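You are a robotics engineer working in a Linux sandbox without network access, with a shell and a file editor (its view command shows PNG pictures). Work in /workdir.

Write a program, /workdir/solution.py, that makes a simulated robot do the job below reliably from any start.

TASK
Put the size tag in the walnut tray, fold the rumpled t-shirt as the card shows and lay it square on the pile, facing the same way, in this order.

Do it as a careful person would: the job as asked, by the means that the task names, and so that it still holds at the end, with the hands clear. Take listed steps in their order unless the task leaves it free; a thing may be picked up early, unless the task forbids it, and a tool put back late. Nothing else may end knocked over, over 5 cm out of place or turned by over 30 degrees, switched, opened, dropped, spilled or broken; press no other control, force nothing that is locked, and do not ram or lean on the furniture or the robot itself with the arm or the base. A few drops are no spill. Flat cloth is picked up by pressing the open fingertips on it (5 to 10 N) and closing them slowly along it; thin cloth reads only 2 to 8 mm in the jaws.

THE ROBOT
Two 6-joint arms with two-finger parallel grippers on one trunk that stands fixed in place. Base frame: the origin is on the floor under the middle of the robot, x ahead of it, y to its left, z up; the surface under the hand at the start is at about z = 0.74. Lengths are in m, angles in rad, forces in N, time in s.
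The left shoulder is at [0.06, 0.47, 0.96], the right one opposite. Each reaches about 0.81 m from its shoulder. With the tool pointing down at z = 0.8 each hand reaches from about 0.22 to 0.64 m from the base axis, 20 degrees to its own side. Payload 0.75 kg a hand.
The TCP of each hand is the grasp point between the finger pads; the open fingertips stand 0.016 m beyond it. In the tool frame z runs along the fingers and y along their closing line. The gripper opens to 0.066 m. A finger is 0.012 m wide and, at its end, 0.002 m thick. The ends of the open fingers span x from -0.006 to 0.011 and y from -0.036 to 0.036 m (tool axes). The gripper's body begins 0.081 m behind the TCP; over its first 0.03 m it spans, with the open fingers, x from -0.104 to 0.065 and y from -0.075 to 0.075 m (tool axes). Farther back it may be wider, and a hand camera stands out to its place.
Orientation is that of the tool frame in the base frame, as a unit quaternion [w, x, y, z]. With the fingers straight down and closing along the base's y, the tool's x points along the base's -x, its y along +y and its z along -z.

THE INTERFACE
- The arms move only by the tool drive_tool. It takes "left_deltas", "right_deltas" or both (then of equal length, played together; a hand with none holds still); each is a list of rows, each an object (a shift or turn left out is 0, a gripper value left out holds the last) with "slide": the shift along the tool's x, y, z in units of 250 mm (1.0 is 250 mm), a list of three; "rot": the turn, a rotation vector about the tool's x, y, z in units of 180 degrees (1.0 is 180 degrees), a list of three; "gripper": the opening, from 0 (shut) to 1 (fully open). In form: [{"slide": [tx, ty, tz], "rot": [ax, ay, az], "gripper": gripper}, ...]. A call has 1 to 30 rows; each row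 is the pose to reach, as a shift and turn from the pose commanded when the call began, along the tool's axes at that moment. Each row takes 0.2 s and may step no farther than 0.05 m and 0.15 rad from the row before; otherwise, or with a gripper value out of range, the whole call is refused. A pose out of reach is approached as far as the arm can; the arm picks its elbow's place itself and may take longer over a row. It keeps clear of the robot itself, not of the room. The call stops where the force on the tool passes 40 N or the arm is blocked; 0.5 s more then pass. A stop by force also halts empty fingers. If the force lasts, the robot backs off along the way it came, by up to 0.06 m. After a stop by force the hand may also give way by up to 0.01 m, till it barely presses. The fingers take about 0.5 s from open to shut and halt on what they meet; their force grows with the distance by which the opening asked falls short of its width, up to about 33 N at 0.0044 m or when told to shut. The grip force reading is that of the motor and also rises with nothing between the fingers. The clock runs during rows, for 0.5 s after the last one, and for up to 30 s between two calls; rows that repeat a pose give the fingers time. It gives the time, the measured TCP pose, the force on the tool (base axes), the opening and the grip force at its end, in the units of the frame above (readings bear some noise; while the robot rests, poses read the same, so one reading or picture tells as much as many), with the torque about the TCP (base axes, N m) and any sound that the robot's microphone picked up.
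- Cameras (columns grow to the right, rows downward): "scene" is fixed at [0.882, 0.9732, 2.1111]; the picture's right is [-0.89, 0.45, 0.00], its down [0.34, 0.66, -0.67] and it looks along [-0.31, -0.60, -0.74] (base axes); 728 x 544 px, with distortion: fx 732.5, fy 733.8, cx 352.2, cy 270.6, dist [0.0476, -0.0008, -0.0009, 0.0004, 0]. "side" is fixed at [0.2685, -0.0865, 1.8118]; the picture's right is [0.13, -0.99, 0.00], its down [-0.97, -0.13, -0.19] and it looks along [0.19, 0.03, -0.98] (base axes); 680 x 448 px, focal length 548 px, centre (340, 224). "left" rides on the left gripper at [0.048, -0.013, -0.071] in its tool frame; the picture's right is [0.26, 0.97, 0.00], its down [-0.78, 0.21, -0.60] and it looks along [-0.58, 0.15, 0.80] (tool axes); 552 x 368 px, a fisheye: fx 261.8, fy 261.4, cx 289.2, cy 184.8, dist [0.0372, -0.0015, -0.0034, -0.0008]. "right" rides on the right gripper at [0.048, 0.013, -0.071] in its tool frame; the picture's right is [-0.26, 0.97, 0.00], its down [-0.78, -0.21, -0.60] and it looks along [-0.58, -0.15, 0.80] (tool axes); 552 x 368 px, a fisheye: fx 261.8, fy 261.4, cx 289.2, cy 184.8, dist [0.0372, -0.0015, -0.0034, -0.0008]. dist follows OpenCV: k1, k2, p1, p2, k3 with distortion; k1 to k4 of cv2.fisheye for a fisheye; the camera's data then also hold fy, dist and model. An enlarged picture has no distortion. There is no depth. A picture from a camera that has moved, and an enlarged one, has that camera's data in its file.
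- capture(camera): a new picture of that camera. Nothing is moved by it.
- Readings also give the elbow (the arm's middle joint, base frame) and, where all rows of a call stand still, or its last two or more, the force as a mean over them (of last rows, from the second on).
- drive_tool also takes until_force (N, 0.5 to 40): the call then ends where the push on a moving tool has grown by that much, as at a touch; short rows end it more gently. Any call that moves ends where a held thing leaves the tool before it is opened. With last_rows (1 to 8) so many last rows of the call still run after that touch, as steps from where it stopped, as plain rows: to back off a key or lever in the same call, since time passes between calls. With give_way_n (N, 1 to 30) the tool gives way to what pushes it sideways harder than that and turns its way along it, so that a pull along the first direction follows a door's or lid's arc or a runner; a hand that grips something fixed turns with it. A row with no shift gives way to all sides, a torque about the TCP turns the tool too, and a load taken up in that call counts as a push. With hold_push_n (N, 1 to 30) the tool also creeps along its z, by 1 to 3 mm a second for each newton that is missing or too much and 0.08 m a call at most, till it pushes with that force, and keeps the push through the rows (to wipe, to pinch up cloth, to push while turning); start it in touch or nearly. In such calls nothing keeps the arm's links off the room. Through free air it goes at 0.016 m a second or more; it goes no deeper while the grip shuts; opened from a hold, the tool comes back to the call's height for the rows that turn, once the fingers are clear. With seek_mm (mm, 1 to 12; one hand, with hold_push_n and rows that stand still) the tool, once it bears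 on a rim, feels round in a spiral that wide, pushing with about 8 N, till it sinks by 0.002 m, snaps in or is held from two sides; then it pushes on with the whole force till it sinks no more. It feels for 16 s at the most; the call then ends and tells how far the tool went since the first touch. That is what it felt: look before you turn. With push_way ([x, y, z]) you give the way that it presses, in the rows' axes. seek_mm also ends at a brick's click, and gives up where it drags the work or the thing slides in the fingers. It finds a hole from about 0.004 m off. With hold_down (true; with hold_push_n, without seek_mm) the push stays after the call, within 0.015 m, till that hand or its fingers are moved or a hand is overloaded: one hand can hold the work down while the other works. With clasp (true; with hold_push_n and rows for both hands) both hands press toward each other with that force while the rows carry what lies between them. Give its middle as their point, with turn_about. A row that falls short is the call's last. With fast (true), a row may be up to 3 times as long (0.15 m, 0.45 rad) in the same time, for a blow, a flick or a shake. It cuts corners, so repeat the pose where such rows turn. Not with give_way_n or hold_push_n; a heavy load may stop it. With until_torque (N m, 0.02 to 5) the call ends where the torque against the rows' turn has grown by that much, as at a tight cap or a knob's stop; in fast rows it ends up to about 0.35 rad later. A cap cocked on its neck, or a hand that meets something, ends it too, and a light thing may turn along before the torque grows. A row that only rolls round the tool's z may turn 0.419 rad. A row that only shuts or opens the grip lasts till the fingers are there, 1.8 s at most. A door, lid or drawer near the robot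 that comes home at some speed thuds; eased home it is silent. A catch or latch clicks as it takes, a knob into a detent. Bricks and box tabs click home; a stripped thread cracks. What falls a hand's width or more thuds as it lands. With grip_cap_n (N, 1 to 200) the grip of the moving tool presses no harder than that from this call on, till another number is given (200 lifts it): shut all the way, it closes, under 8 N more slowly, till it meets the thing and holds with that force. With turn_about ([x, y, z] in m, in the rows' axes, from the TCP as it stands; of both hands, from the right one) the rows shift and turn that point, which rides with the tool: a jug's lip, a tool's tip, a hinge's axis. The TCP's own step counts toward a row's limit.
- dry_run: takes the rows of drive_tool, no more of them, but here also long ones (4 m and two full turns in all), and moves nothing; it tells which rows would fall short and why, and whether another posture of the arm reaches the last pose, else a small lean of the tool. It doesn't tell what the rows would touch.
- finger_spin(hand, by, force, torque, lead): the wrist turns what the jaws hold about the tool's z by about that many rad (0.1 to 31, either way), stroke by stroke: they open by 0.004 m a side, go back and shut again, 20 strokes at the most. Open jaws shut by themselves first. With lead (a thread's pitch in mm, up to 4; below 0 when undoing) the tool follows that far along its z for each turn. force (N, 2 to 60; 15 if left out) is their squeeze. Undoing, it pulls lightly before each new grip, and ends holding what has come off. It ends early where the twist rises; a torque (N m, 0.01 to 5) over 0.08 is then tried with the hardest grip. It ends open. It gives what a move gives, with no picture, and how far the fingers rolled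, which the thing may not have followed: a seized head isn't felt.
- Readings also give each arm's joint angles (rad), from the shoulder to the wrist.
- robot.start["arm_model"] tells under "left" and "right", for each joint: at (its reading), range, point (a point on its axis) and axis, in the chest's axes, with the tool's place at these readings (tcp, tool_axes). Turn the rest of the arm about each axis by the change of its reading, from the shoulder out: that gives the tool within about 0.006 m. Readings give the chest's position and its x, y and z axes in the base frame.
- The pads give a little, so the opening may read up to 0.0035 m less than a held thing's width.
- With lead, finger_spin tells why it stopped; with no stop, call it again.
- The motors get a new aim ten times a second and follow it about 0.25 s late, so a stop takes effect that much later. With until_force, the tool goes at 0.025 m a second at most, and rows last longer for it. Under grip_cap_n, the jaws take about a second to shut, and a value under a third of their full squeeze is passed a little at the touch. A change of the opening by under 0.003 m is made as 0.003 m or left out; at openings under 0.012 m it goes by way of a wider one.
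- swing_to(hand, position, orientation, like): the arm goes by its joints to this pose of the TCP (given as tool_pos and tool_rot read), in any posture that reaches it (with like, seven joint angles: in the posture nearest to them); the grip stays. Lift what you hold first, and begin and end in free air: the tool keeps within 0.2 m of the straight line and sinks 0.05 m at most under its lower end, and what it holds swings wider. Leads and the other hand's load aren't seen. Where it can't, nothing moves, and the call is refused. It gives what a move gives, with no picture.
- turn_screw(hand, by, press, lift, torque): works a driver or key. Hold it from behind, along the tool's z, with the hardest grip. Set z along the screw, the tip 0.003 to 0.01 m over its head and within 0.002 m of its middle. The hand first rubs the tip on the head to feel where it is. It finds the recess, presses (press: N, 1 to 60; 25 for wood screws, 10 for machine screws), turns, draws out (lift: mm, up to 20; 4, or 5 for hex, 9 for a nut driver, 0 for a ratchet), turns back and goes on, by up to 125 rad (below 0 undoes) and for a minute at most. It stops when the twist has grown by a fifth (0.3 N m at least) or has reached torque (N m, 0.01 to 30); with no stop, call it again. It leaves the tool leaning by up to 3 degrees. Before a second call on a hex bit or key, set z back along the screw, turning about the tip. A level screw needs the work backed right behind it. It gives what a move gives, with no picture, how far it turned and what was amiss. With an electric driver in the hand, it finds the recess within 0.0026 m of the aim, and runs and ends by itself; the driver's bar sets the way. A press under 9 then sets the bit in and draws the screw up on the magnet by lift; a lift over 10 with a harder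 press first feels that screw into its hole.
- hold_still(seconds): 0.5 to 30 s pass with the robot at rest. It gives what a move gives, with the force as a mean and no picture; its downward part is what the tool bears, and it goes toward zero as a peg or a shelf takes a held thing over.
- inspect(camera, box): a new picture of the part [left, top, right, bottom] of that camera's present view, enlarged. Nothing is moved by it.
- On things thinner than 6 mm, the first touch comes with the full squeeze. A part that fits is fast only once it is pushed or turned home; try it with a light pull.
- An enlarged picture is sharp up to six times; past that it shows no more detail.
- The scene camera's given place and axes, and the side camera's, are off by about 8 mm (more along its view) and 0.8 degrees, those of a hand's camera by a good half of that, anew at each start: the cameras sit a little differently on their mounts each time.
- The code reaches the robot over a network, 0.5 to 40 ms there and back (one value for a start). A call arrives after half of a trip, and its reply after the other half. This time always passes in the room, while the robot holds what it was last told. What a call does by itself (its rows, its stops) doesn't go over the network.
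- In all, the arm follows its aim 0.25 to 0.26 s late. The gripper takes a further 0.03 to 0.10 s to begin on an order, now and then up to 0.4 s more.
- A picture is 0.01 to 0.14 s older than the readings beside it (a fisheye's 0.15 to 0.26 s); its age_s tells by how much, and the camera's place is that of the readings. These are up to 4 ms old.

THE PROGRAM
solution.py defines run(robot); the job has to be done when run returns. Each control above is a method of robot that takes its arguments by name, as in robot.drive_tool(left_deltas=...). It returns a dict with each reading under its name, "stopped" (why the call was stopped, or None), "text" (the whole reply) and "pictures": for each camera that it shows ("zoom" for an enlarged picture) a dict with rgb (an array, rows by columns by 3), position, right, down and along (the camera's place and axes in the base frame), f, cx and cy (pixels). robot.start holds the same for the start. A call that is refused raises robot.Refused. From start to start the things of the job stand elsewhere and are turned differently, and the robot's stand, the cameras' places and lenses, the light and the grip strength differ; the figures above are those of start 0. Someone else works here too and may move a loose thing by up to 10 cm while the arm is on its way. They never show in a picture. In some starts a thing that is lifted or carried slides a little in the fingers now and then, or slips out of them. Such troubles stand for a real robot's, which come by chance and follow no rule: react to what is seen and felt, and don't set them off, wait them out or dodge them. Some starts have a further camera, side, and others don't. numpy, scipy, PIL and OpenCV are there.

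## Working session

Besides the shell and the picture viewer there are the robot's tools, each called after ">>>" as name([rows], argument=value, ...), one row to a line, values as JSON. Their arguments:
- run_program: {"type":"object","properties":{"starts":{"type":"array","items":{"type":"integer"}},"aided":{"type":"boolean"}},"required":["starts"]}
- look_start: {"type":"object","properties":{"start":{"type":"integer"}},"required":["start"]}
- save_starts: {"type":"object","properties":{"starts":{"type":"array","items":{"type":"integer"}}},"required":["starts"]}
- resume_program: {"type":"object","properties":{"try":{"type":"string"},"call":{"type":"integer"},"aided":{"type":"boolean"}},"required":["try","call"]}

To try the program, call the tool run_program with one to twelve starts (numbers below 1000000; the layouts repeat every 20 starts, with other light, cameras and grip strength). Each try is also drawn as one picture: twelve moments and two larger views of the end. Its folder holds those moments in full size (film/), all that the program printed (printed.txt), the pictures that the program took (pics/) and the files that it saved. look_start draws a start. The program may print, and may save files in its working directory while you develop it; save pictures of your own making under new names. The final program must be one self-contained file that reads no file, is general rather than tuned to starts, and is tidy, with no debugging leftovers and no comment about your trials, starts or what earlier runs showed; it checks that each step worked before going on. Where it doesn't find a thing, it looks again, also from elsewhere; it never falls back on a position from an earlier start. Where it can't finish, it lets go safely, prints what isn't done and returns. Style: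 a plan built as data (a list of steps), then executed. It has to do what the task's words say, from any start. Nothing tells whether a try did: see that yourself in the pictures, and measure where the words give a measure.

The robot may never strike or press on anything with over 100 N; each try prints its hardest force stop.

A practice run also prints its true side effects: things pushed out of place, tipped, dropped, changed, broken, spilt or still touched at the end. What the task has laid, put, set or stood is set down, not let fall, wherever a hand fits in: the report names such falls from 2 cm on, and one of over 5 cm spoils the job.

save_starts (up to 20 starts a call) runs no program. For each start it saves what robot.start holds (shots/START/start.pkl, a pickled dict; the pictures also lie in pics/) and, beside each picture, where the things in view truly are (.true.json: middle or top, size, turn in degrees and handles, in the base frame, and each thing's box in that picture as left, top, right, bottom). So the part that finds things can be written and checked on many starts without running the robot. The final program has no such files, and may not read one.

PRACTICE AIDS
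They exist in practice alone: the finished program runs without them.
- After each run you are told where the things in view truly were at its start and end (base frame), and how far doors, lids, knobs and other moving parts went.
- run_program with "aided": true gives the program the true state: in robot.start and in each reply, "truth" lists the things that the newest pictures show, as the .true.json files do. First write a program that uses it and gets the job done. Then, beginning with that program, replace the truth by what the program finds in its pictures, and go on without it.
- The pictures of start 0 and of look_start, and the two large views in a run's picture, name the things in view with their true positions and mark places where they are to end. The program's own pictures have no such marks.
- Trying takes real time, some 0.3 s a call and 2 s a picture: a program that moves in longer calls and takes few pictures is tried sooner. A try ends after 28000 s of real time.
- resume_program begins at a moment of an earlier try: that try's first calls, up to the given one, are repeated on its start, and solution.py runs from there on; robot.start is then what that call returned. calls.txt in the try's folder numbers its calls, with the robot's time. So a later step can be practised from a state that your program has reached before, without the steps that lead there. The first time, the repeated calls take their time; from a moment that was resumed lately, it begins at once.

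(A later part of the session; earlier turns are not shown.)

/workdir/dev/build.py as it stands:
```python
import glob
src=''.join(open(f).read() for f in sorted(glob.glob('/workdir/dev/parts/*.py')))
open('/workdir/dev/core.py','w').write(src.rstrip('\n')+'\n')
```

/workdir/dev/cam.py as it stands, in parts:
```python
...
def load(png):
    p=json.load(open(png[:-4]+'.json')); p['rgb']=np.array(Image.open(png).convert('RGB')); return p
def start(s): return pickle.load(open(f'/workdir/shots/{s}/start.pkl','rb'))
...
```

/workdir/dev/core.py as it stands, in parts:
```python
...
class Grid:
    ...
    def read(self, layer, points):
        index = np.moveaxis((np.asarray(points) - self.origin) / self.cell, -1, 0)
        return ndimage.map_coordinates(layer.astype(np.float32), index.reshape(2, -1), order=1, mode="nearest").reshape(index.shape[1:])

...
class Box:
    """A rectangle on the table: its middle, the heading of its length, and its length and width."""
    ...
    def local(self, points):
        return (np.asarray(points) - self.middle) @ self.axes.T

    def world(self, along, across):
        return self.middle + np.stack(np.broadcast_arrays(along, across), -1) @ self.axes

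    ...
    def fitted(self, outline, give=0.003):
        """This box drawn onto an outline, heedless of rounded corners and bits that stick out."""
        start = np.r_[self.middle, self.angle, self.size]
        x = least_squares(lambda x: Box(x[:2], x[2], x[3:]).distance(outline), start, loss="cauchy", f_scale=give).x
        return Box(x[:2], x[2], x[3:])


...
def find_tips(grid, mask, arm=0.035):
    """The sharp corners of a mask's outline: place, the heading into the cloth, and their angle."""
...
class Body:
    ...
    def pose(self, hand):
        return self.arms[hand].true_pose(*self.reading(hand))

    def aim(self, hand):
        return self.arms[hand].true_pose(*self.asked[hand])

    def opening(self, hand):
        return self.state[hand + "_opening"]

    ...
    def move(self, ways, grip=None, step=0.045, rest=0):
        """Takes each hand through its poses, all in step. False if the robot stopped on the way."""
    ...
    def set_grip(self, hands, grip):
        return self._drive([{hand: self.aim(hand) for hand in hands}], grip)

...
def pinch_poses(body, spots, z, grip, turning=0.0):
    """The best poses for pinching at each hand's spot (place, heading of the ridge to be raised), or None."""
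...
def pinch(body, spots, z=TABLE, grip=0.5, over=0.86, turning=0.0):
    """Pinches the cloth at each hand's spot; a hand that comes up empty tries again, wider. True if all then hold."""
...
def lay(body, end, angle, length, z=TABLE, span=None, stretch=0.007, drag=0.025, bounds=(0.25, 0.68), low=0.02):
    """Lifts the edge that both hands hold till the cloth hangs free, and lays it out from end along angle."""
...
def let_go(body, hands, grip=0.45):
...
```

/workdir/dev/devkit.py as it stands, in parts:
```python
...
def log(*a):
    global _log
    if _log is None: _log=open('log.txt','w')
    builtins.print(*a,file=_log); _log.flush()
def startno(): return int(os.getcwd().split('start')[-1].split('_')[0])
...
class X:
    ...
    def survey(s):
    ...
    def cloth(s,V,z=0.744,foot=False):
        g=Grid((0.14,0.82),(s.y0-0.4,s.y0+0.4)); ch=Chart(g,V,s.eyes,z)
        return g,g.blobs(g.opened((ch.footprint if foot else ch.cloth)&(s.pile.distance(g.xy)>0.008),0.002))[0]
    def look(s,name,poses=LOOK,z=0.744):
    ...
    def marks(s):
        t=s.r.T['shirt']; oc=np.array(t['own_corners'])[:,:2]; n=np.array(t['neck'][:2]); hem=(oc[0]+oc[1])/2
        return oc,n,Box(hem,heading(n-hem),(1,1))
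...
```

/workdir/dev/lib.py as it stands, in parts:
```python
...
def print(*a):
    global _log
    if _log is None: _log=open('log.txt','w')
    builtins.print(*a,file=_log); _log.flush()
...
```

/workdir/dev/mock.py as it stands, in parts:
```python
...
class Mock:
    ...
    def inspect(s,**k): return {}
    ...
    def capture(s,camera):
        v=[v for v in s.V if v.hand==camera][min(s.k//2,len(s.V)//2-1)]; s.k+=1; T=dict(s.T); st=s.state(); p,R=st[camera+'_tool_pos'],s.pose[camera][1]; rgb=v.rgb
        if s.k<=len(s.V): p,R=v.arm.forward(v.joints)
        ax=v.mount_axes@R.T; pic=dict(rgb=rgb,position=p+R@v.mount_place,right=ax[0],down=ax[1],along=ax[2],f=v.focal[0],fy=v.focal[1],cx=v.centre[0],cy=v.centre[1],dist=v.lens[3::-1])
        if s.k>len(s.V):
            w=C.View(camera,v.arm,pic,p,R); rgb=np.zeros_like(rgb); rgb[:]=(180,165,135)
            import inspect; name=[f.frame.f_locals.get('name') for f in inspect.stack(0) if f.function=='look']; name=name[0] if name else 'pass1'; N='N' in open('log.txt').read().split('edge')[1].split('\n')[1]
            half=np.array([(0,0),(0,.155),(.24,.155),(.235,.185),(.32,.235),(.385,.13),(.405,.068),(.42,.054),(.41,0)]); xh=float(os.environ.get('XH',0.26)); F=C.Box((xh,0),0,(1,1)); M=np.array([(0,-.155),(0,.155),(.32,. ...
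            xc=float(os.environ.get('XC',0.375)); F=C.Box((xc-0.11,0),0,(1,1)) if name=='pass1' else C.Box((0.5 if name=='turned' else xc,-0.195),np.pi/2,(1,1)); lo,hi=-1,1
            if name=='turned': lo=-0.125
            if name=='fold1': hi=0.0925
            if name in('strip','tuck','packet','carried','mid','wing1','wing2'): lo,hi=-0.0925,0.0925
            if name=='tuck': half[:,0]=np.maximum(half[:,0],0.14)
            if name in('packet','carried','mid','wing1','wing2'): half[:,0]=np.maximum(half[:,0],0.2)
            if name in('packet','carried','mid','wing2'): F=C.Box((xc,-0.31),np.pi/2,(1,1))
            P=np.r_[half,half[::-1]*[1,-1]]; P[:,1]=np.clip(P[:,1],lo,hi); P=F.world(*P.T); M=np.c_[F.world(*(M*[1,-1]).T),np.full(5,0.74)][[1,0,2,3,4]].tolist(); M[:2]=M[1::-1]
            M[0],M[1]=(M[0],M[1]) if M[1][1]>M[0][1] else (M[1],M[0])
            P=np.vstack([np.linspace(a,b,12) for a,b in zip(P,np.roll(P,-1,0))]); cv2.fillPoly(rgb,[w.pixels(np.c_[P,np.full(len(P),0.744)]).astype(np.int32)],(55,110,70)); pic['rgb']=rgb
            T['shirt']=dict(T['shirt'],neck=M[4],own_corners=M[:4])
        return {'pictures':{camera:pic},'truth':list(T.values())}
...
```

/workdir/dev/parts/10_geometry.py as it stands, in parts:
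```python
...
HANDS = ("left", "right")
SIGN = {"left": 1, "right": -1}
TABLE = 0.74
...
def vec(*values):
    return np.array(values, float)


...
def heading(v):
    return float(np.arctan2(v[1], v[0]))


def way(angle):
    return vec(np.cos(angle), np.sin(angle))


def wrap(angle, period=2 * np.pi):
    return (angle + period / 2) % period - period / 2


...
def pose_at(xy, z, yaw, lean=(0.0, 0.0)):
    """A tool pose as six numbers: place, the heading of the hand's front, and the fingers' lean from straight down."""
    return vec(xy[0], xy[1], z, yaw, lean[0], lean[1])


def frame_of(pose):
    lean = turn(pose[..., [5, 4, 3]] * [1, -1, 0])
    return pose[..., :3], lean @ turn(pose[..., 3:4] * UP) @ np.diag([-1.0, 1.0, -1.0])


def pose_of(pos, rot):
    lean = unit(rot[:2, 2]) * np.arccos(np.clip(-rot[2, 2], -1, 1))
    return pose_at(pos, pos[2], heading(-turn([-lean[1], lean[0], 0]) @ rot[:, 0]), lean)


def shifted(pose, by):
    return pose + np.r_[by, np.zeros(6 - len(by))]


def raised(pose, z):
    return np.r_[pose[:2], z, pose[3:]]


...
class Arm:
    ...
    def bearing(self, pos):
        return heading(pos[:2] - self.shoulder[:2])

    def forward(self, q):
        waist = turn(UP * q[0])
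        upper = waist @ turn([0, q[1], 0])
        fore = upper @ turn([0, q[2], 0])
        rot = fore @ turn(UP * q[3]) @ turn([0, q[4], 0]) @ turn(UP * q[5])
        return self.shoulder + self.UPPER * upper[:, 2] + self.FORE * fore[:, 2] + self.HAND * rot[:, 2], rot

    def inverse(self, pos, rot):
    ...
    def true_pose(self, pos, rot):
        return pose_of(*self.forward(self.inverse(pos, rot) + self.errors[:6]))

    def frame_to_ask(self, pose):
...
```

View /workdir/v/b.png

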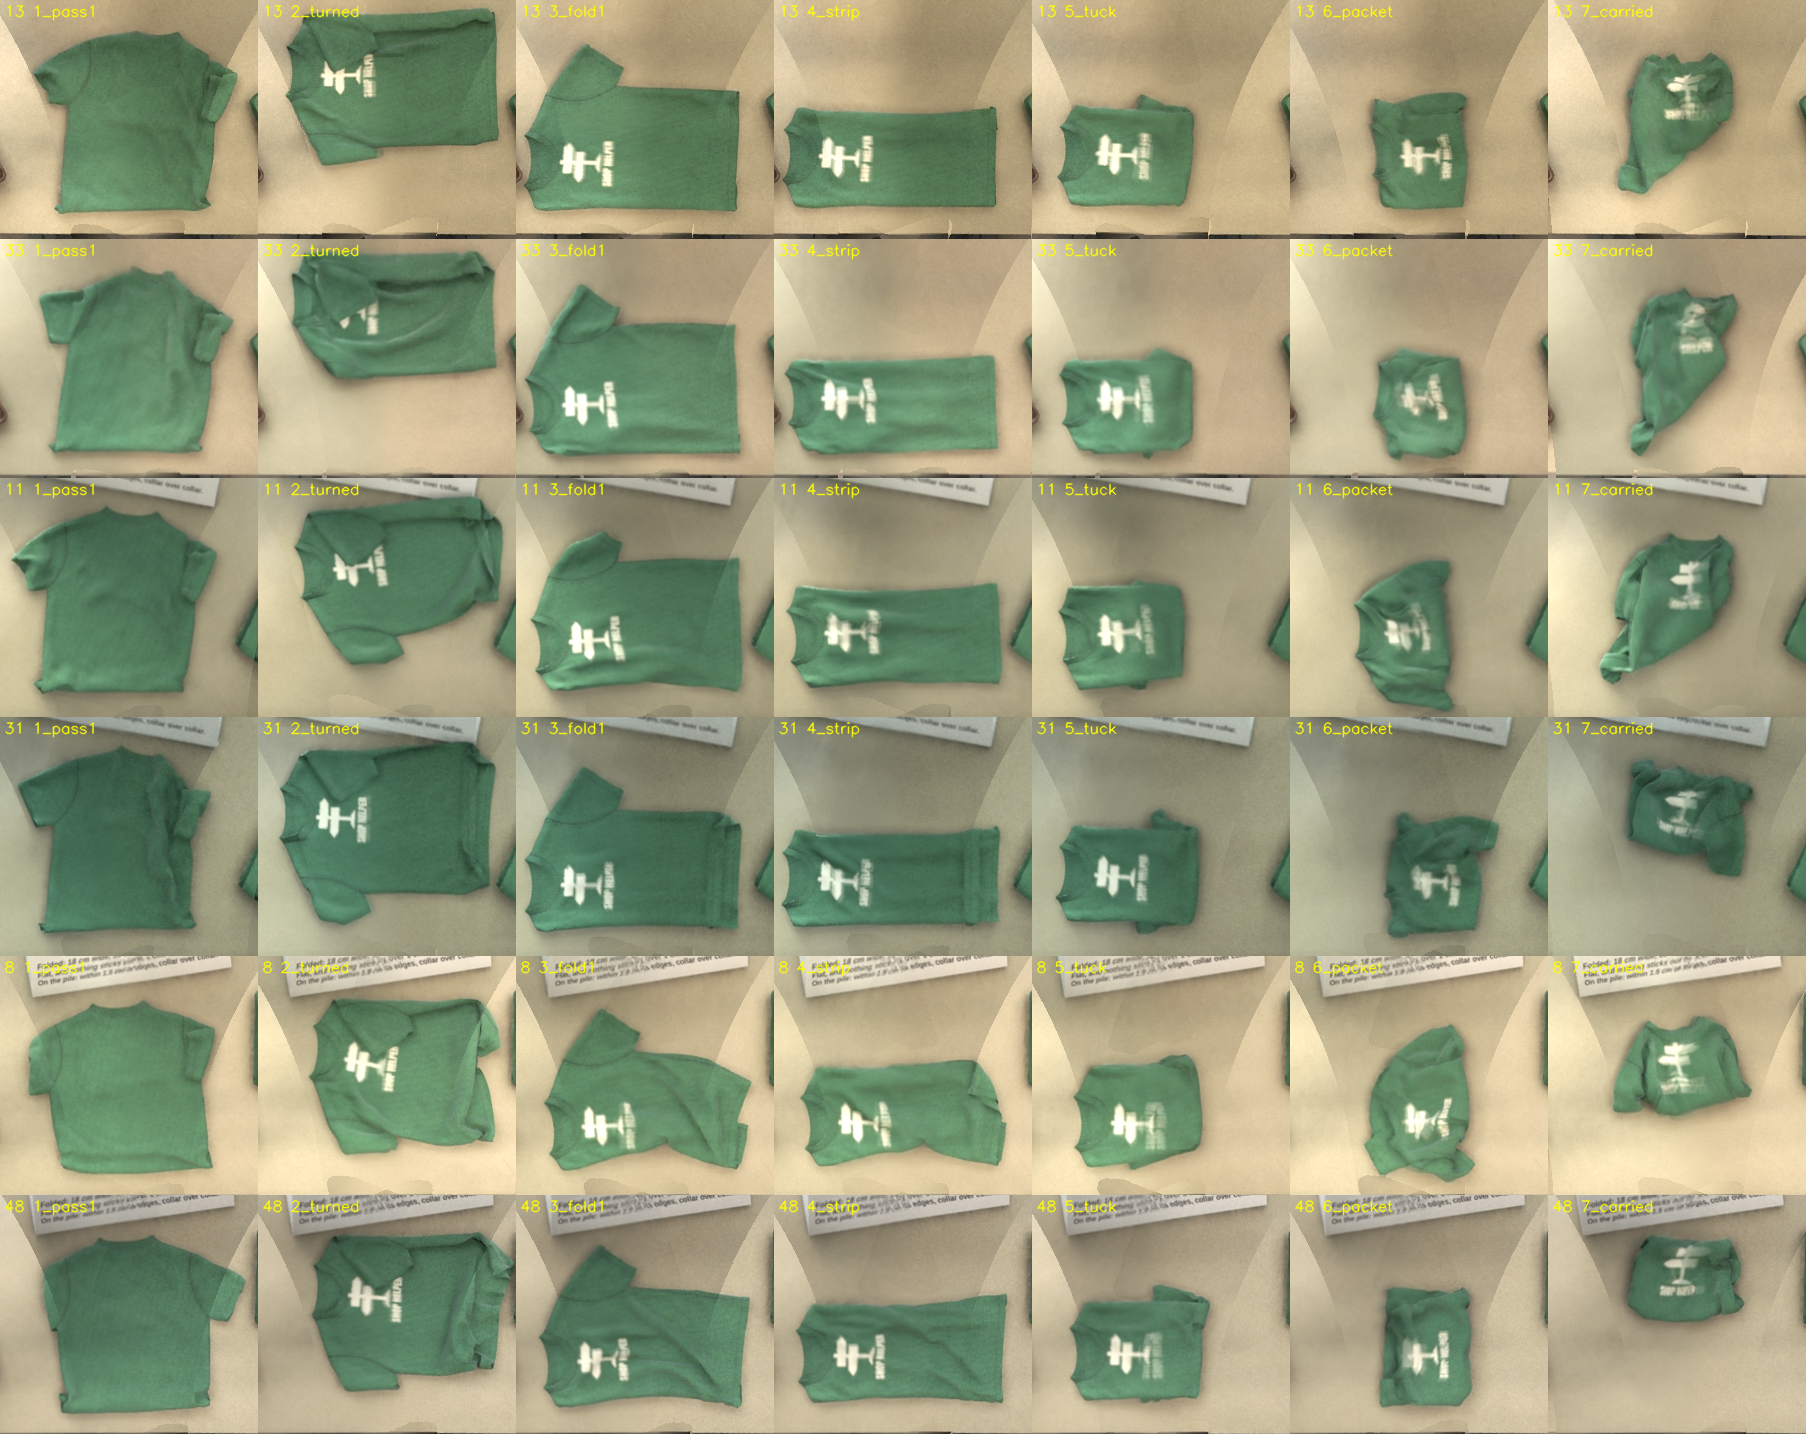

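View /workdir/v/a.png

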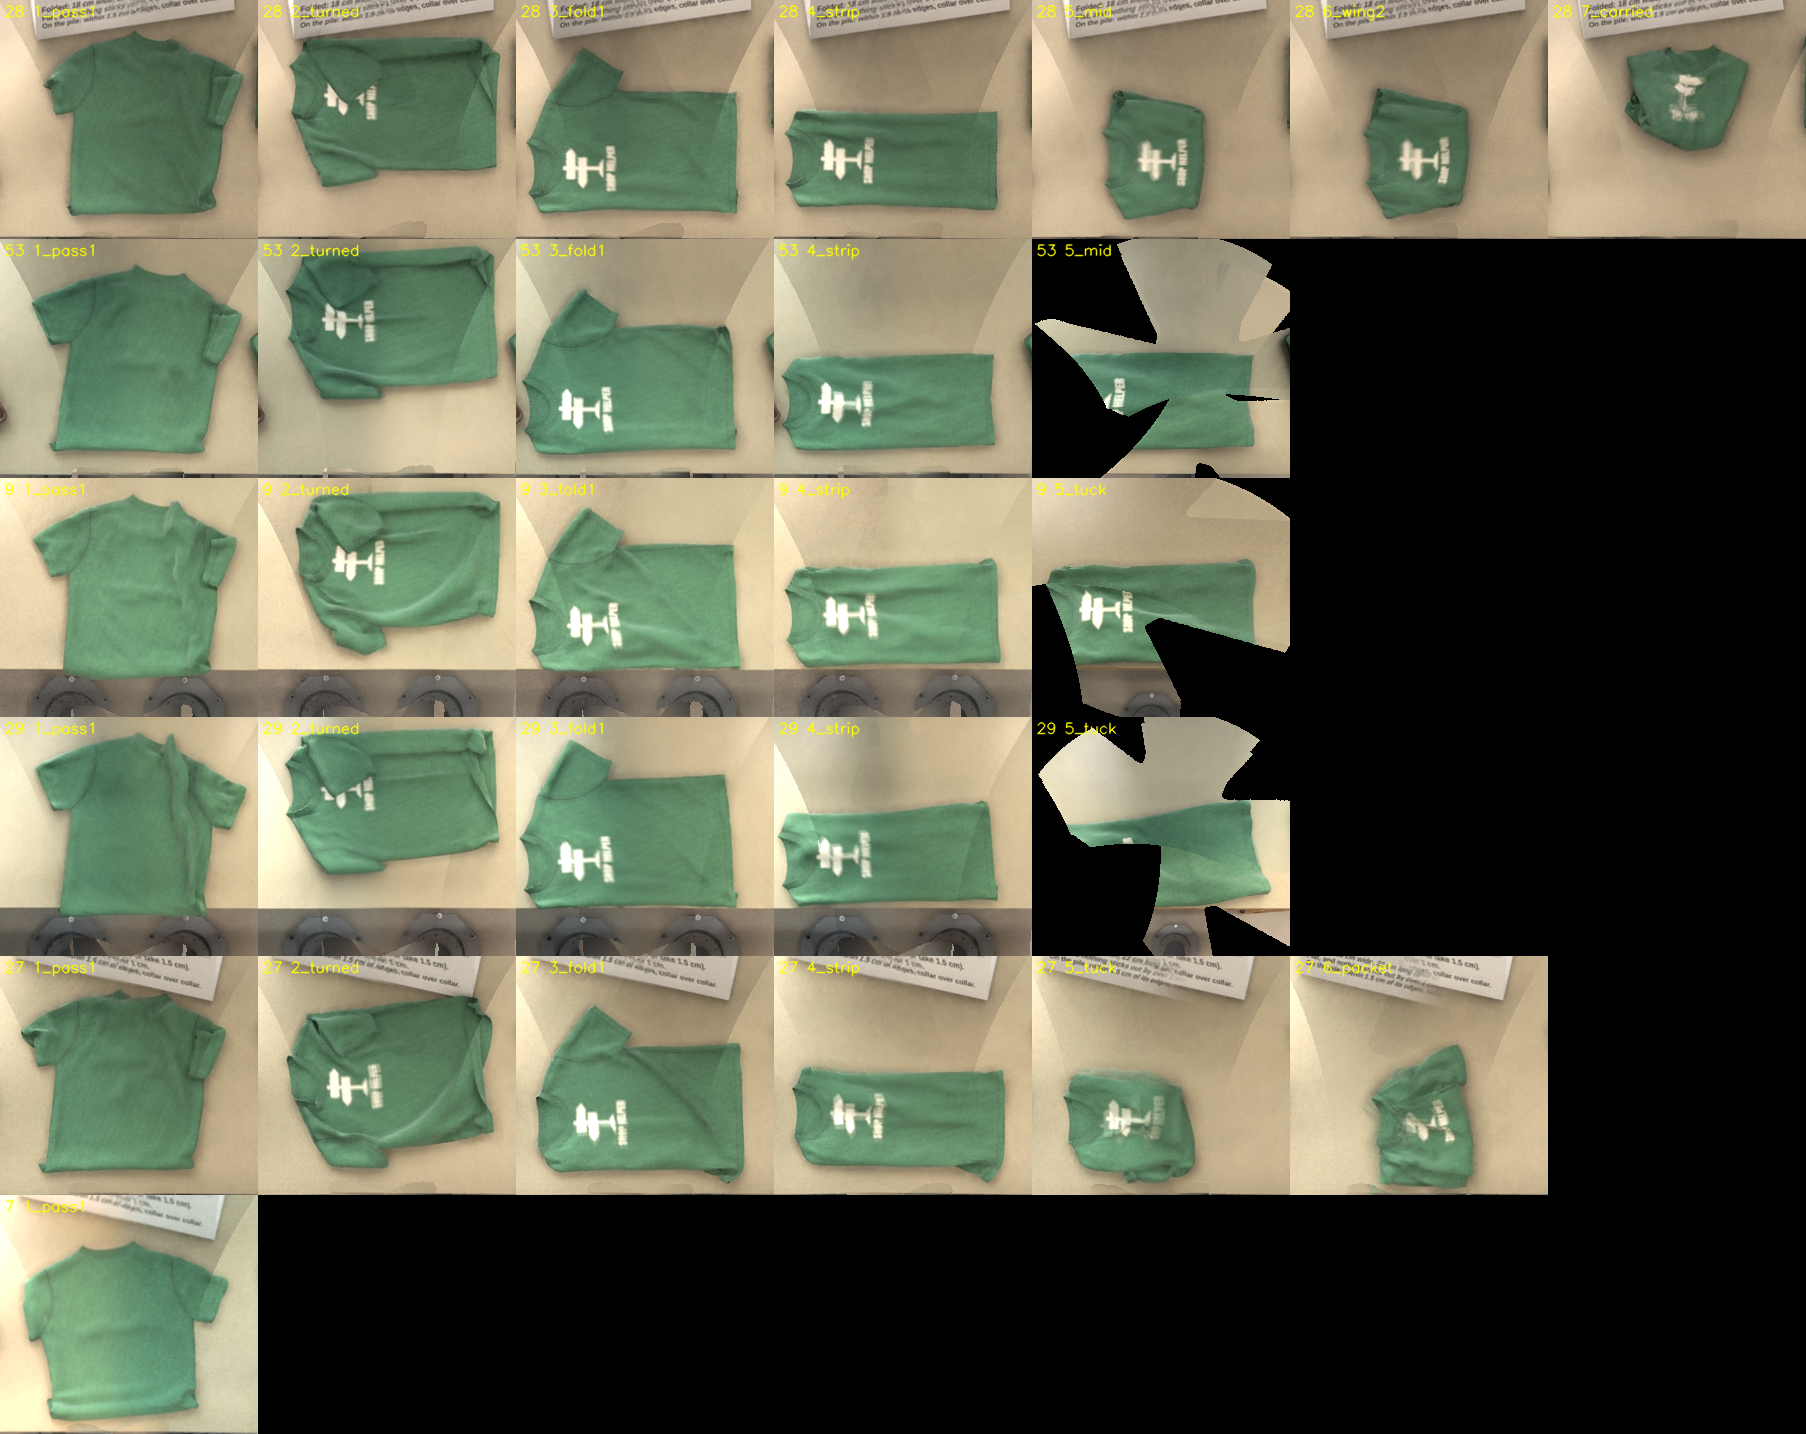

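```bash
cd /workdir/runs; grep -n -A14 "== strip" 020_start9/log.txt | cut -c1-330; grep -n -A6 "== strip" 020_start53/log.txt | cut -c1-330; python3 - <<'E'
import pickle
s=pickle.load(open('/workdir/shots/0/start.pkl','rb'))
for j in s['arm_model']['right']['joints'] if 'joints' in s['arm_model']['right'] else s['arm_model']['right']: print(j)
E
tail -12 020_start7/log.txt | cut -c1-200
```

```text
26:== strip t 132.4 own [[0.339, -0.191, 0.751], [0.49, -0.185, 0.742], [0.39, 0.145, 0.746], [0.435, 0.139, 0.741]] neck [0.415, 0.231, 0.742] open 0.58 top 0.767
27-box [0.4124 0.0174] 91.46572651115149 [0.4313 0.2031] [0.4454 0.2165] neck [ 0.2135 -0.008 ]
28-poses {'left': array([ 0.4734, -0.023 ,  0.7571, -0.1668,  0.3944, -0.0664]), 'right': array([ 0.3408, -0.0278,  0.757 ,  3.1946,  0.4394,  0.0233])}
29-  note 140.9 ['right hand out of reach, approached as far as the arm can: row 16 (row 16: joint 6 at its end (1 is at the shoulder); short by 0.002 m and 0.122 rad)']
30-  note 142.0 ['right hand out of reach, approached as far as the arm can: row 3 (row 3: joint 6 at its end (1 is at the shoulder); short by 0.002 m and 0.105 rad)']
31-  note 142.8 ['right hand out of reach, approached as far as the arm can: row 1 (row 1: joint 6 at its end (1 is at the shoulder); short by 0.001 m and 0.105 rad)']
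32-pinch 143.8 {'left': (0.0, array([ 0.0008, -0.0002,  0.0858])), 'right': (0.0, array([ 0.0009, -0.0024,  0.0813]))}
33-  note 144.5 ['right hand out of reach, approached as far as the arm can: row 1 (row 1: joint 6 at its end (1 is at the shoulder); short by 0.009 m and 0.0 rad)']
34-  note 145.5 ['right hand out of reach, approached as far as the arm can: row 1 (row 1: joint 6 at its end (1 is at the shoulder); short by 0.001 m and 0.07 rad)']
35-  note 146.3 ['right hand out of reach, approached as far as the arm can: row 1 (row 1: joint 6 at its end (1 is at the shoulder); short by 0.001 m and 0.105 rad)']
36-pinch 147.2 {'left': (0.0, array([-0.0003,  0.0017,  0.0818])), 'right': (0.0, array([ 0.0003, -0.0031,  0.0868]))}
37-  note 148.0 ['right hand out of reach, approached as far as the arm can: row 1 (row 1: joint 6 at its end (1 is at the shoulder); short by 0.009 m and 0.0 rad)']
38-  note 149.5 ['right hand out of reach, approached as far as the arm can: row 1 (row 1: joint 6 at its end (1 is at the shoulder); short by 0.001 m and 0.07 rad)']
39-  note 150.4 ['right hand out of reach, approached as far as the arm can: row 1 (row 1: joint 6 at its end (1 is at the shoulder); short by 0.002 m and 0.105 rad)']
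40-pinch 151.5 {'left': (0.0, array([-0.0002,  0.0021,  0.0959])), 'right': (0.0, array([-0.0019, -0.0042,  0.0914]))}
27:== strip t 135.6 own [[0.304, -0.185, 0.742], [0.393, -0.18, 0.742], [0.338, 0.138, 0.745], [0.383, 0.148, 0.741]] neck [0.356, 0.234, 0.742] open 0.55 top 0.77
28-box [0.3581 0.0259] 91.63548690645425 [0.426  0.1904] [0.4411 0.1971] neck [ 0.2081 -0.0038]
29-box [0.3581 0.0259] 91.63548690645425 [0.426  0.1904] [0.4411 0.1971] neck [ 0.2081 -0.0038]
30-poses {'left': array([ 0.4268,  0.0423,  0.7569,  0.0338, -0.1999, -0.0068]), 'right': array([ 0.2917,  0.0384,  0.756 ,  3.1432, -0.    , -0.    ])}
31-  note 143.5 ['right hand out of reach, approached as far as the arm can: row 12 (row 12: joint 6 at its end (1 is at the shoulder); short by 0.001 m and 0.052 rad)']
32-  note 144.2 ['right hand out of reach, approached as far as the arm can: row 1 (row 1: joint 6 at its end (1 is at the shoulder); short by 0.002 m and 0.122 rad)']
33-  note 145.1 ['right hand out of reach, approached as far as the arm can: row 1 (row 1: joint 6 at its end (1 is at the shoulder); short by 0.002 m and 0.122 rad)']
at
range
point
axis
slides
tcp
tool_axes
         ~^^^^^^^^^^^^
  File "solution.py", line 75, in run
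    x.p1(); x.look('pass1'); x.y0=0.015; x.turn_over(wt,Y); x.look('turned'); x.fold1(xn,Y); x.look('fold1'); x.fold2(); x.look('strip'); B=None
                                         ~~~~~~~~~~~^^^^^^
  File "solution.py", line 27, in turn_over
    log('turn',hem,top,p,c); pinch(b,{'left':(c,a),'right':(p,a)},grip=0.5,turning=1.57)
                             ~~~~~^^^^^^^^^^^^^^^^^^^^^^^^^^^^^^^^^^^^^^^^^^^^^^^^^^^^^^
  File "/workdir/dev/core.py", line 666, in pinch
    raise Failed("the cloth lies out of reach")
core.Failed: the cloth lies out of reach

real 299
```

```bash
cd /workdir/dev; python3 - <<'E'
import pickle,numpy as np,core as C
np.set_printoptions(precision=3,suppress=True)
s=pickle.load(open('/workdir/shots/0/start.pkl','rb'))
print(np.array(s['arm_model']['right']['range']))
a=C.Arm('right')
for p in ([0.2917,0.0384,0.756,3.1432,0,0],[0.3408,-0.0278,0.757,3.1946,0.4394,0.0233]):
    for z in (0.756,0.8,0.87):
        print(z,a.inverse(*C.frame_of(C.raised(np.array(p),z))))
E
grep -h "note" ../runs/01[789]*/log.txt ../runs/020*/log.txt | sed 's/.*(row [0-9]*: //; s/; short.*//' | sort | uniq -c; grep -n -B1 -m1 "joint 6" ../runs/019*/log.txt | cut -c1-260; head -8 ../runs/020_start7/log.txt | cut -c1-300
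```

```text
[[-3.054  3.054]
 [-1.815  1.222]
 [ 0.     0.   ]
 [ 0.035  3.107]
 [-3.054  3.054]
 [-1.833  2.199]
 [-3.054  3.054]]
0.756 [ 1.143  1.185  0.795  0.     1.162 -2.   ]
0.8 [ 1.143  1.112  0.783  0.     1.247 -2.   ]
0.87 [ 1.143  1.031  0.698  0.     1.413 -2.   ]
0.756 [ 1.15   0.97   1.313 -0.597  0.74  -1.621]
0.8 [ 1.15   0.878  1.313 -0.547  0.817 -1.692]
0.87 [ 1.15   0.756  1.269 -0.48   0.962 -1.797]
    121 joint 6 at its end (1 is at the shoulder)
      3 the arm would meet the other arm
     22 the arm would meet the robot's body
../runs/019_start51/log.txt-41-poses {'left': array([ 0.2891, -0.0724,  0.756 , -3.1712, -0.    ,  0.    ]), 'right': array([ 0.4462, -0.0735,  0.756 , -0.0015,  0.    , -0.    ])}
../runs/019_start51/log.txt:42:  note 200.8 ['left hand out of reach, approached as far as the arm can: row 13 (row 13: joint 6 at its end (1 is at the shoulder); short by 0.001 m and 0.157 rad)']
edge 0.20083020107089988 t 17.1 (array([ 0.7506, -0.0208]), -0.24014443614971384, array([0.2   , 0.3868]))
0.125 0.125 0.05 0.066 0.7
poses {'left': array([0.4401, 0.1491, 0.756 , 1.4989, 0.    , 0.    ]), 'right': array([ 0.4386, -0.0215,  0.7566,  1.2709,  0.0354,  0.1146])}
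press {'left': (array([ 0.0015, -0.0031,  0.0023]), 0.0043, [2.1, -1.4, 8.6]), 'right': (array([0.0036, 0.0023, 0.0044]), 0.0064, [4.7, 3.3, 10.6])}
pinch 37.5 {'left': (0.0031, array([ 0.0039, -0.0031,  0.0023])), 'right': (0.0041, array([0.0006, 0.0048, 0.0042]))}
laid True [0.0027, 0.0037] {'left': array([ 0.0017, -0.0053,  0.0008,  0.0058,  0.0058, -0.0115]), 'right': array([ 0.0052,  0.0049,  0.0026, -0.0008,  0.0071,  0.0125])}
== pass1 t 57.2 own [[0.285, -0.117, 0.743], [0.27, 0.175, 0.742], [0.464, 0.182, 0.742], [0.524, -0.192, 0.749]] neck [0.586, 0.051, 0.742] open 0.79 top 0.769
|nA| 0.339458392148434 -0.741517393864671
```

```bash
cd /workdir; python3 - <<'E'
p='dev/parts/10_geometry.py'; s=open(p).read()
s=s.replace("""        return pose_of(*self.forward(self.inverse(pos, rot) + self.errors[:6]))
""","""        pose = pose_of(*self.forward(self.inverse(pos, rot) + self.errors[:6]))
        pose[3] = self.bearing(pose) + wrap(pose[3] - self.bearing(pose))
        return pose
""")
open(p,'w').write(s)
p='dev/mock.py'; s=open(p).read()
a=s.index("            xc=float("); b=s.index("            P=np.r_[half")
s=s[:a]+"""            xc=float(os.environ.get('XC',0.395)); F=C.Box((0.655,0),np.pi,(1,1)) if name=='pass1' else C.Box((xc,0.235),-np.pi/2,(1,1)); lo,hi=-1,1
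            if name=='flat': lo=-0.13
            if name not in('pass1','flat'): half[:,0]=np.maximum(half[:,0],0.205); F=C.Box((xc,0.385),-np.pi/2,(1,1))
            if name=='side': lo=-0.0925; F=C.Box((xc-0.035,0.45),-np.pi/2,(1,1))
            if name.startswith('z'): lo,hi=-0.0925,0.0925; F=C.Box((xc-0.31,-0.04),0,(1,1))
"""+s[b:]
open(p,'w').write(s)
E
cat > solution.py <<'E'
import sys; sys.path.insert(0,'/workdir/dev')
from devkit import *
def drape(b,middle,line,toward,course,z=TABLE,stretch=0.005,snap=None):
    """line: final heading from the right hand to the left; course: (along toward from middle, up)"""
    start={h:b.aim(h) for h in HANDS}; now=b.pose('left')[:2]-b.pose('right')[:2]; turning=wrap(line-heading(now)); half=np.linalg.norm(now)/2; span=half+stretch
    first=(b.pose('left')[:2]+b.pose('right')[:2])/2; top=(first+middle+course[0][0]*toward)/2; W={}; H=z+course[0][1]+0.015-TABLE
    for h,p in start.items():
        k=SIGN[h]; be=b.arms[h].bearing(middle+k*span*way(line)); yaw=be+np.clip(p[3]+turning-be,-2.3,2.3); W[h]=[raised(p,TABLE+0.07)]
        for part,go,rise in ((0.0,0.2,0.55),(0.25,0.6,0.9),(1,1,1)):
            o=way(heading(now)+part*turning); W[h].append(pose_at(first+go*(top-first)+k*(half+go*stretch)*o,TABLE+rise*H,p[3]+part*(yaw-p[3]),(1-go)*p[4:]))
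        W[h]+=[pose_at(middle+o*toward+k*span*way(line),z+up,yaw) for o,up in course]
    for part in ([slice(0,None)] if snap is None else [slice(0,4+snap[1]),slice(4+snap[1],None)]):
        ok=b.move({h:W[h][part] for h in HANDS},step=0.04); log('draped',ok,[b.opening(h) for h in HANDS],{h:b.pose(h)-W[h][part][-1] for h in HANDS})
        if part.stop: snap[0](middle,0.83)
def natural(L,drag=0.025,low=0.02): return [(-0.95*L-drag,L+0.045),(-0.86*L-drag,L-0.015),(-0.66*L-0.7*drag,0.62*L+0.01),(-0.29*L,0.19*L+0.012),(-0.146*L,low+0.017),(0,low)]
class U(X):
    def release(s,d,wipe,grip=0.35):
        b=s.b
        b.set_grip(HANDS,grip); b.move({h:[shifted(b.aim(h),np.r_[wipe*d,0.003])] for h in HANDS},step=0.02)
        let_go(b,HANDS,grip)
    def far(s,y):
        if not s.card: return 0.69
        f=s.card.world(-0.1,np.array([-1,1])*max(s.card.size[1],0.43)/2)
        return min(0.69,np.interp(y,f[:,1],f[:,0])-0.02)
    def p1(s):
        g,m=s.cloth(s.V,foot=True); tips=find_tips(g,m)
        l,r=max(((l,r) for l in tips for r in tips if l[0][1]-r[0][1]>0.08),key=lambda p:p[0][0][1]-p[1][0][1]-1.5*(p[0][0][0]+p[1][0][0])-0.05*(p[0][2]+p[1][2]))
        pinch(s.b,{h:(t[0]+0.012*way(t[1]),t[1]) for h,t in zip(HANDS,(l,r))},grip=0.55,over=0.88)
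        x=min(max(0.655,s.edge+0.4),s.far(s.y0+0.155),s.far(s.y0-0.155)); log('hem at',x)
        lay(s.b,vec(x,s.y0),np.pi,0.39,span=0.155,bounds=(0.245,0.7)); let_go(s.b,HANDS)
    def ends(s,F,w):
        L=F.local(s.g.xy[s.m]); u=L[np.abs(L[:,1]-w)<0.004,0]; return u.min(),u.max()
    def flatten(s,f,xn,Y0):
        b=s.b; oc,n,_=s.marks(); a=heading(n-oc[1])-0.361; F=Box(n,a,(1,1)); log('|nA|',np.linalg.norm(n-oc[1]),np.degrees(a))
        for ff,hem,top in sorted(((ff,h,t) for ff in (f,f-0.015,f-0.03) for h in (0.022,0.035,0.05,0.065) for t in (0.016,0.03,0.05)),key=lambda q:q[1]+q[2]-q[0]):
            lo,hi=s.ends(F,-ff); p,c=F.world(lo+hem,-ff),F.world(hi-top,-ff)
            if c[0]>s.edge+0.012 and pinch_poses(b,{'left':(p,a),'right':(c,a)},TABLE,0.5,1.57): break
        log('flatten',ff,hem,top,p,c); pinch(b,{'left':(p,a),'right':(c,a)},grip=0.5,turning=1.57); D=np.linalg.norm(p-c); lim=min(s.far(0),0.66)-xn
        drape(b,vec(xn,Y0-0.4+0.016+top+D/2),np.pi/2,vec(-1,0),[(max(o,-lim),u) for o,u in natural(0.21+ff,0.03)],stretch=0.007); s.release(vec(-1,0),0.03)
    def near_frame(s,lo=25,hi=80):
        o=s.o; ys=np.linspace(np.percentile(o[:,1],lo),np.percentile(o[:,1],hi),25); xs=[o[np.abs(o[:,1]-y)<0.004,0].min() for y in ys]; m,c=np.polyfit(ys,xs,1); y=ys.mean()
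        return Box((m*y+c,y),heading((-m,-1)),(1,1))
    def mid(s,Lm,w,yend):
        b=s.b; E=s.near_frame(); n=s.marks()[1]; F=Box(n,E.angle,(1,1)); wn=max(-w,F.local(E.middle)[1]+0.02); u=0.01-Lm; log('mid',np.degrees(F.angle),wn)
        pinch(b,{'left':(F.world(u,w),F.angle+np.pi/2),'right':(F.world(u,wn),F.angle+np.pi/2)},grip=0.5)
        drape(b,vec(max(0.285,s.edge+0.03)+(w-wn)/2,yend),0,vec(0,1),natural(0.21,0.02),stretch=0.005); s.release(vec(0,1),0.025)
    def half_frame(s):
        o=s.o; n=s.marks()[1]; xs=n[0]+np.linspace(-0.08,0.08,25); ys=[o[np.abs(o[:,0]-x)<0.004,1].max() for x in xs]; m,c=np.polyfit(xs,ys,1)
        F=Box(n,heading((m,-1)),(1,1)); log('half',np.degrees(F.angle),'length',[np.round(s.ends(F,w),3) for w in (-0.08,-0.054,0,0.054,0.08)]); return F
    def line(s,F,w,top,low,grip,turning=0,collar='right'):
        lo,hi=s.ends(F,w-np.sign(w)*0.004); c,p=F.world(hi-top,w),F.world(lo+low,w); log('line',c,p)
        pinch(s.b,{collar:(c,F.angle),'left':(p,F.angle)},grip=grip,turning=turning); return np.linalg.norm(c-p)
    def side(s,xn,P):
        F=s.half_frame(); D=s.line(F,-0.095,P['top'],0.018,P['g']); lim=min(s.far(0.1),0.64)-xn
        drape(s.b,vec(xn,0.06+D/2),np.pi/2,vec(-1,0),[(max(o,-lim),u) for o,u in natural(0.3,0.03,0.024)],stretch=P['t']); s.release(vec(-1,0),0.025,0.4)
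    def zlay(s,c,P):
        W=0.18; d=P['drag']; o=P['over']; h=P['h']
        course=[(0.13+d,0.36),(0.115+d,0.31),(0.055+d,0.255),(0.03,0.225),(-o,h),(0.02,h-0.005),(0.085,0.125),(0.135,0.068),(W,0.026)]
        drape(s.b,vec(*c),np.pi,vec(0,1),[(a-W/2,u) for a,u in course],stretch=P['t'],snap=(s.zoom,5)); s.release(vec(0,1),0.025,0.4)
    def box(s):
        B=Box(s.g.xy[s.m].mean(0),0,(0.21,0.19)).fitted(s.o); L=B.local(s.o); log('box',B.middle,np.degrees(B.angle),B.size,np.ptp(L,axis=0),'neck',B.local(s.marks()[1])); return B
    def zoom(s,c,z=0.76):
        p=s.r.start['pictures'].get('scene')
        if p:
            d=np.r_[c,z]-p['position']; u=p['f']*(d@p['right'])/(d@p['along'])+p['cx']; v=p['f']*(d@p['down'])/(d@p['along'])+p['cy']
            s.r.inspect(camera='scene',box=[int(u-96),int(v-72),int(u+96),int(v+72)])
@guarded
def run(r):
    K=startno(); x=U(r); x.survey(); x.y0={11:0.04,2:0.07,7:0.02,8:-0.01}.get(K%20,0.0); Y0=0.235
    base=dict(f=0.13,Lm=0.212,w=0.11,top=0.018,g=0.55,t=0.004,drag=0.02,over=0.01,h=0.185,side=1)
    P=dict(base,**{13:{},33:dict(side=0),53:dict(w=0.13,g=0.7),11:dict(over=0.03),31:dict(f=0.115,Lm=0.205),8:dict(drag=0.04),28:dict(side=0,g=0.7,over=0.0),9:dict(h=0.17),29:dict(side=0,top=0.025,w=0.13),7:dict(g=0.4,t=0.007),27:dict(h=0.2,over=0.02),48:dict(Lm=0.22,top=0.012)}[K]); log(P)
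    xn=max(0.285,x.edge+0.035); c=(max(0.39,x.edge+0.135),-0.04+0.04*(K%20==11))
    x.p1(); x.look('pass1'); x.y0=0.035; x.flatten(P['f'],xn,Y0); x.look('flat'); x.mid(P['Lm'],P['w'],0.17); x.look('half')
    if P['side']: x.side(xn,P); x.y0=0.08; x.look('side')
    x.line(x.half_frame(),0.095,P['top'],0.018,P['g'],1.57); x.zlay(c,P); x.y0=-0.03; x.look('z1',z=0.752); x.zoom(c); B=x.box()
    x.line(B,B.size[1]/2-0.012,P['top'],0.018,0.6); x.zlay(c,dict(base,over=0.02 if P['over']<0.02 else 0.0)); x.look('z2',z=0.752); x.zoom(c); x.box()
E
cd dev; python3 build.py; for k in 13 33 53 29 9; do XC=$([ $((k%20)) = 9 ] && echo 0.435 || echo 0.395) python3 mock.py 018_start$([ $((k%20)) = 9 ] && echo 9 || echo 13) $k 20000 | grep -E "calls|CRASH|Error|Failed|poses|File" | cut -c1-250; done
```

```text
calls 84 t 154.60000000000005
poses {'left': array([ 0.398 ,  0.1346,  0.7568, -1.1836,  0.0604, -0.1482]), 'right': array([ 0.4917, -0.0267,  0.7571,  1.8055, -0.0744,  0.3112])}
poses {'left': array([ 0.6246,  0.1304,  0.757 , -0.0361,  0.4797, -0.0173]), 'right': array([0.2803, 0.1275, 0.7571, 0.4106, 0.3668, 0.1597])}
poses {'left': array([0.5003, 0.0271, 0.757 , 0.0167, 0.28  , 0.0047]), 'right': array([0.2864, 0.0269, 0.756 , 0.0432, 0.    , 0.    ])}
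poses {'left': array([ 0.3002,  0.1674,  0.757 , -1.6073, -0.0102, -0.2798]), 'right': array([ 0.3002, -0.0026,  0.7571,  1.6012, -0.011 ,  0.3598])}
poses {'left': array([ 0.4558,  0.2279,  0.7566, -1.5524,  0.0022, -0.12  ]), 'right': array([0.4548, 0.058 , 0.7569, 1.5355, 0.0183, 0.5197])}
poses {'left': array([ 0.3087,  0.042 ,  0.7564, -3.1422,  0.08  , -0.    ]), 'right': array([0.4623, 0.0394, 0.7571, 0.3977, 0.3688, 0.1549])}
calls 71 t 136.9
poses {'left': array([ 0.398 ,  0.1346,  0.7568, -1.1836,  0.0604, -0.1482]), 'right': array([ 0.4917, -0.0267,  0.7571,  1.8055, -0.0744,  0.3112])}
poses {'left': array([ 0.6246,  0.1304,  0.757 , -0.0361,  0.4797, -0.0173]), 'right': array([0.2803, 0.1275, 0.7571, 0.4106, 0.3668, 0.1597])}
poses {'left': array([0.5003, 0.0271, 0.757 , 0.0167, 0.28  , 0.0047]), 'right': array([0.2864, 0.0269, 0.756 , 0.0432, 0.    , 0.    ])}
poses {'left': array([ 0.49  ,  0.1616,  0.7562, -1.5231,  0.0019, -0.04  ]), 'right': array([ 0.49  , -0.0046,  0.7571, -1.5691, -0.0006,  0.36  ])}
poses {'left': array([ 0.3087,  0.042 ,  0.7564, -3.1422,  0.08  , -0.    ]), 'right': array([0.4623, 0.0394, 0.7571, 0.3977, 0.3688, 0.1549])}
calls 84 t 153.60000000000002
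poses {'left': array([ 0.398 ,  0.1346,  0.7568, -1.1836,  0.0604, -0.1482]), 'right': array([ 0.4917, -0.0267,  0.7571,  1.8055, -0.0744,  0.3112])}
poses {'left': array([ 0.6246,  0.1304,  0.757 , -0.0361,  0.4797, -0.0173]), 'right': array([0.2803, 0.1275, 0.7571, 0.4106, 0.3668, 0.1597])}
poses {'left': array([ 0.5191,  0.0275,  0.7571, -0.0613,  0.3593, -0.022 ]), 'right': array([0.2864, 0.0269, 0.756 , 0.0432, 0.    , 0.    ])}
poses {'left': array([ 0.3002,  0.1674,  0.757 , -1.6073, -0.0102, -0.2798]), 'right': array([ 0.3002, -0.0026,  0.7571,  1.6012, -0.011 ,  0.3598])}
poses {'left': array([ 0.4558,  0.2279,  0.7566, -1.5524,  0.0022, -0.12  ]), 'right': array([0.4548, 0.058 , 0.7569, 1.5355, 0.0183, 0.5197])}
poses {'left': array([ 0.3087,  0.042 ,  0.7564, -3.1422,  0.08  , -0.    ]), 'right': array([0.4623, 0.0394, 0.7571, 0.3977, 0.3688, 0.1549])}
calls 72 t 132.80000000000004
poses {'left': array([ 0.5108,  0.137 ,  0.7569, -1.5407,  0.006 , -0.1999]), 'right': array([ 0.533 , -0.041 ,  0.7571,  1.4424,  0.0461,  0.357 ])}
poses {'left': array([ 0.6246,  0.1304,  0.757 , -0.0361,  0.4797, -0.0173]), 'right': array([0.3101, 0.127 , 0.7567, 0.3647, 0.5232, 0.1997])}
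poses {'left': array([ 0.5547,  0.0273,  0.7562, -0.0201,  0.6799, -0.0137]), 'right': array([ 0.3238,  0.0269,  0.756 ,  3.1827, -0.    , -0.    ])}
poses {'left': array([ 0.531 ,  0.1643,  0.7564, -1.5777, -0.0005, -0.08  ]), 'right': array([0.5286, 0.0031, 0.7566, 1.3978, 0.1033, 0.591 ])}
poses {'left': array([ 0.341 ,  0.0418,  0.7571, -3.0816,  0.3194,  0.0192]), 'right': array([0.4895, 0.0398, 0.7569, 0.3649, 0.4858, 0.1856])}
calls 85 t 153.90000000000006
poses {'left': array([ 0.5108,  0.137 ,  0.7569, -1.5407,  0.006 , -0.1999]), 'right': array([ 0.533 , -0.041 ,  0.7571,  1.4424,  0.0461,  0.357 ])}
poses {'left': array([ 0.6246,  0.1304,  0.757 , -0.0361,  0.4797, -0.0173]), 'right': array([0.3101, 0.127 , 0.7567, 0.3647, 0.5232, 0.1997])}
poses {'left': array([ 0.5374,  0.0274,  0.757 , -0.0403,  0.4796, -0.0193]), 'right': array([ 0.3248,  0.0269,  0.756 ,  3.1812, -0.    , -0.    ])}
poses {'left': array([ 0.3408,  0.1675,  0.757 , -1.5295,  0.0116, -0.2798]), 'right': array([ 0.34  , -0.0026,  0.7571,  1.5361,  0.0125,  0.3598])}
poses {'left': array([ 0.4947,  0.226 ,  0.756 , -1.6114, -0.    , -0.    ]), 'right': array([0.4931, 0.0596, 0.756 , 1.3927, 0.1275, 0.7086])}
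poses {'left': array([ 0.341 ,  0.0423,  0.7571, -3.1816,  0.3197, -0.0128]), 'right': array([0.496 , 0.0397, 0.7567, 0.3571, 0.5247, 0.1957])}
```

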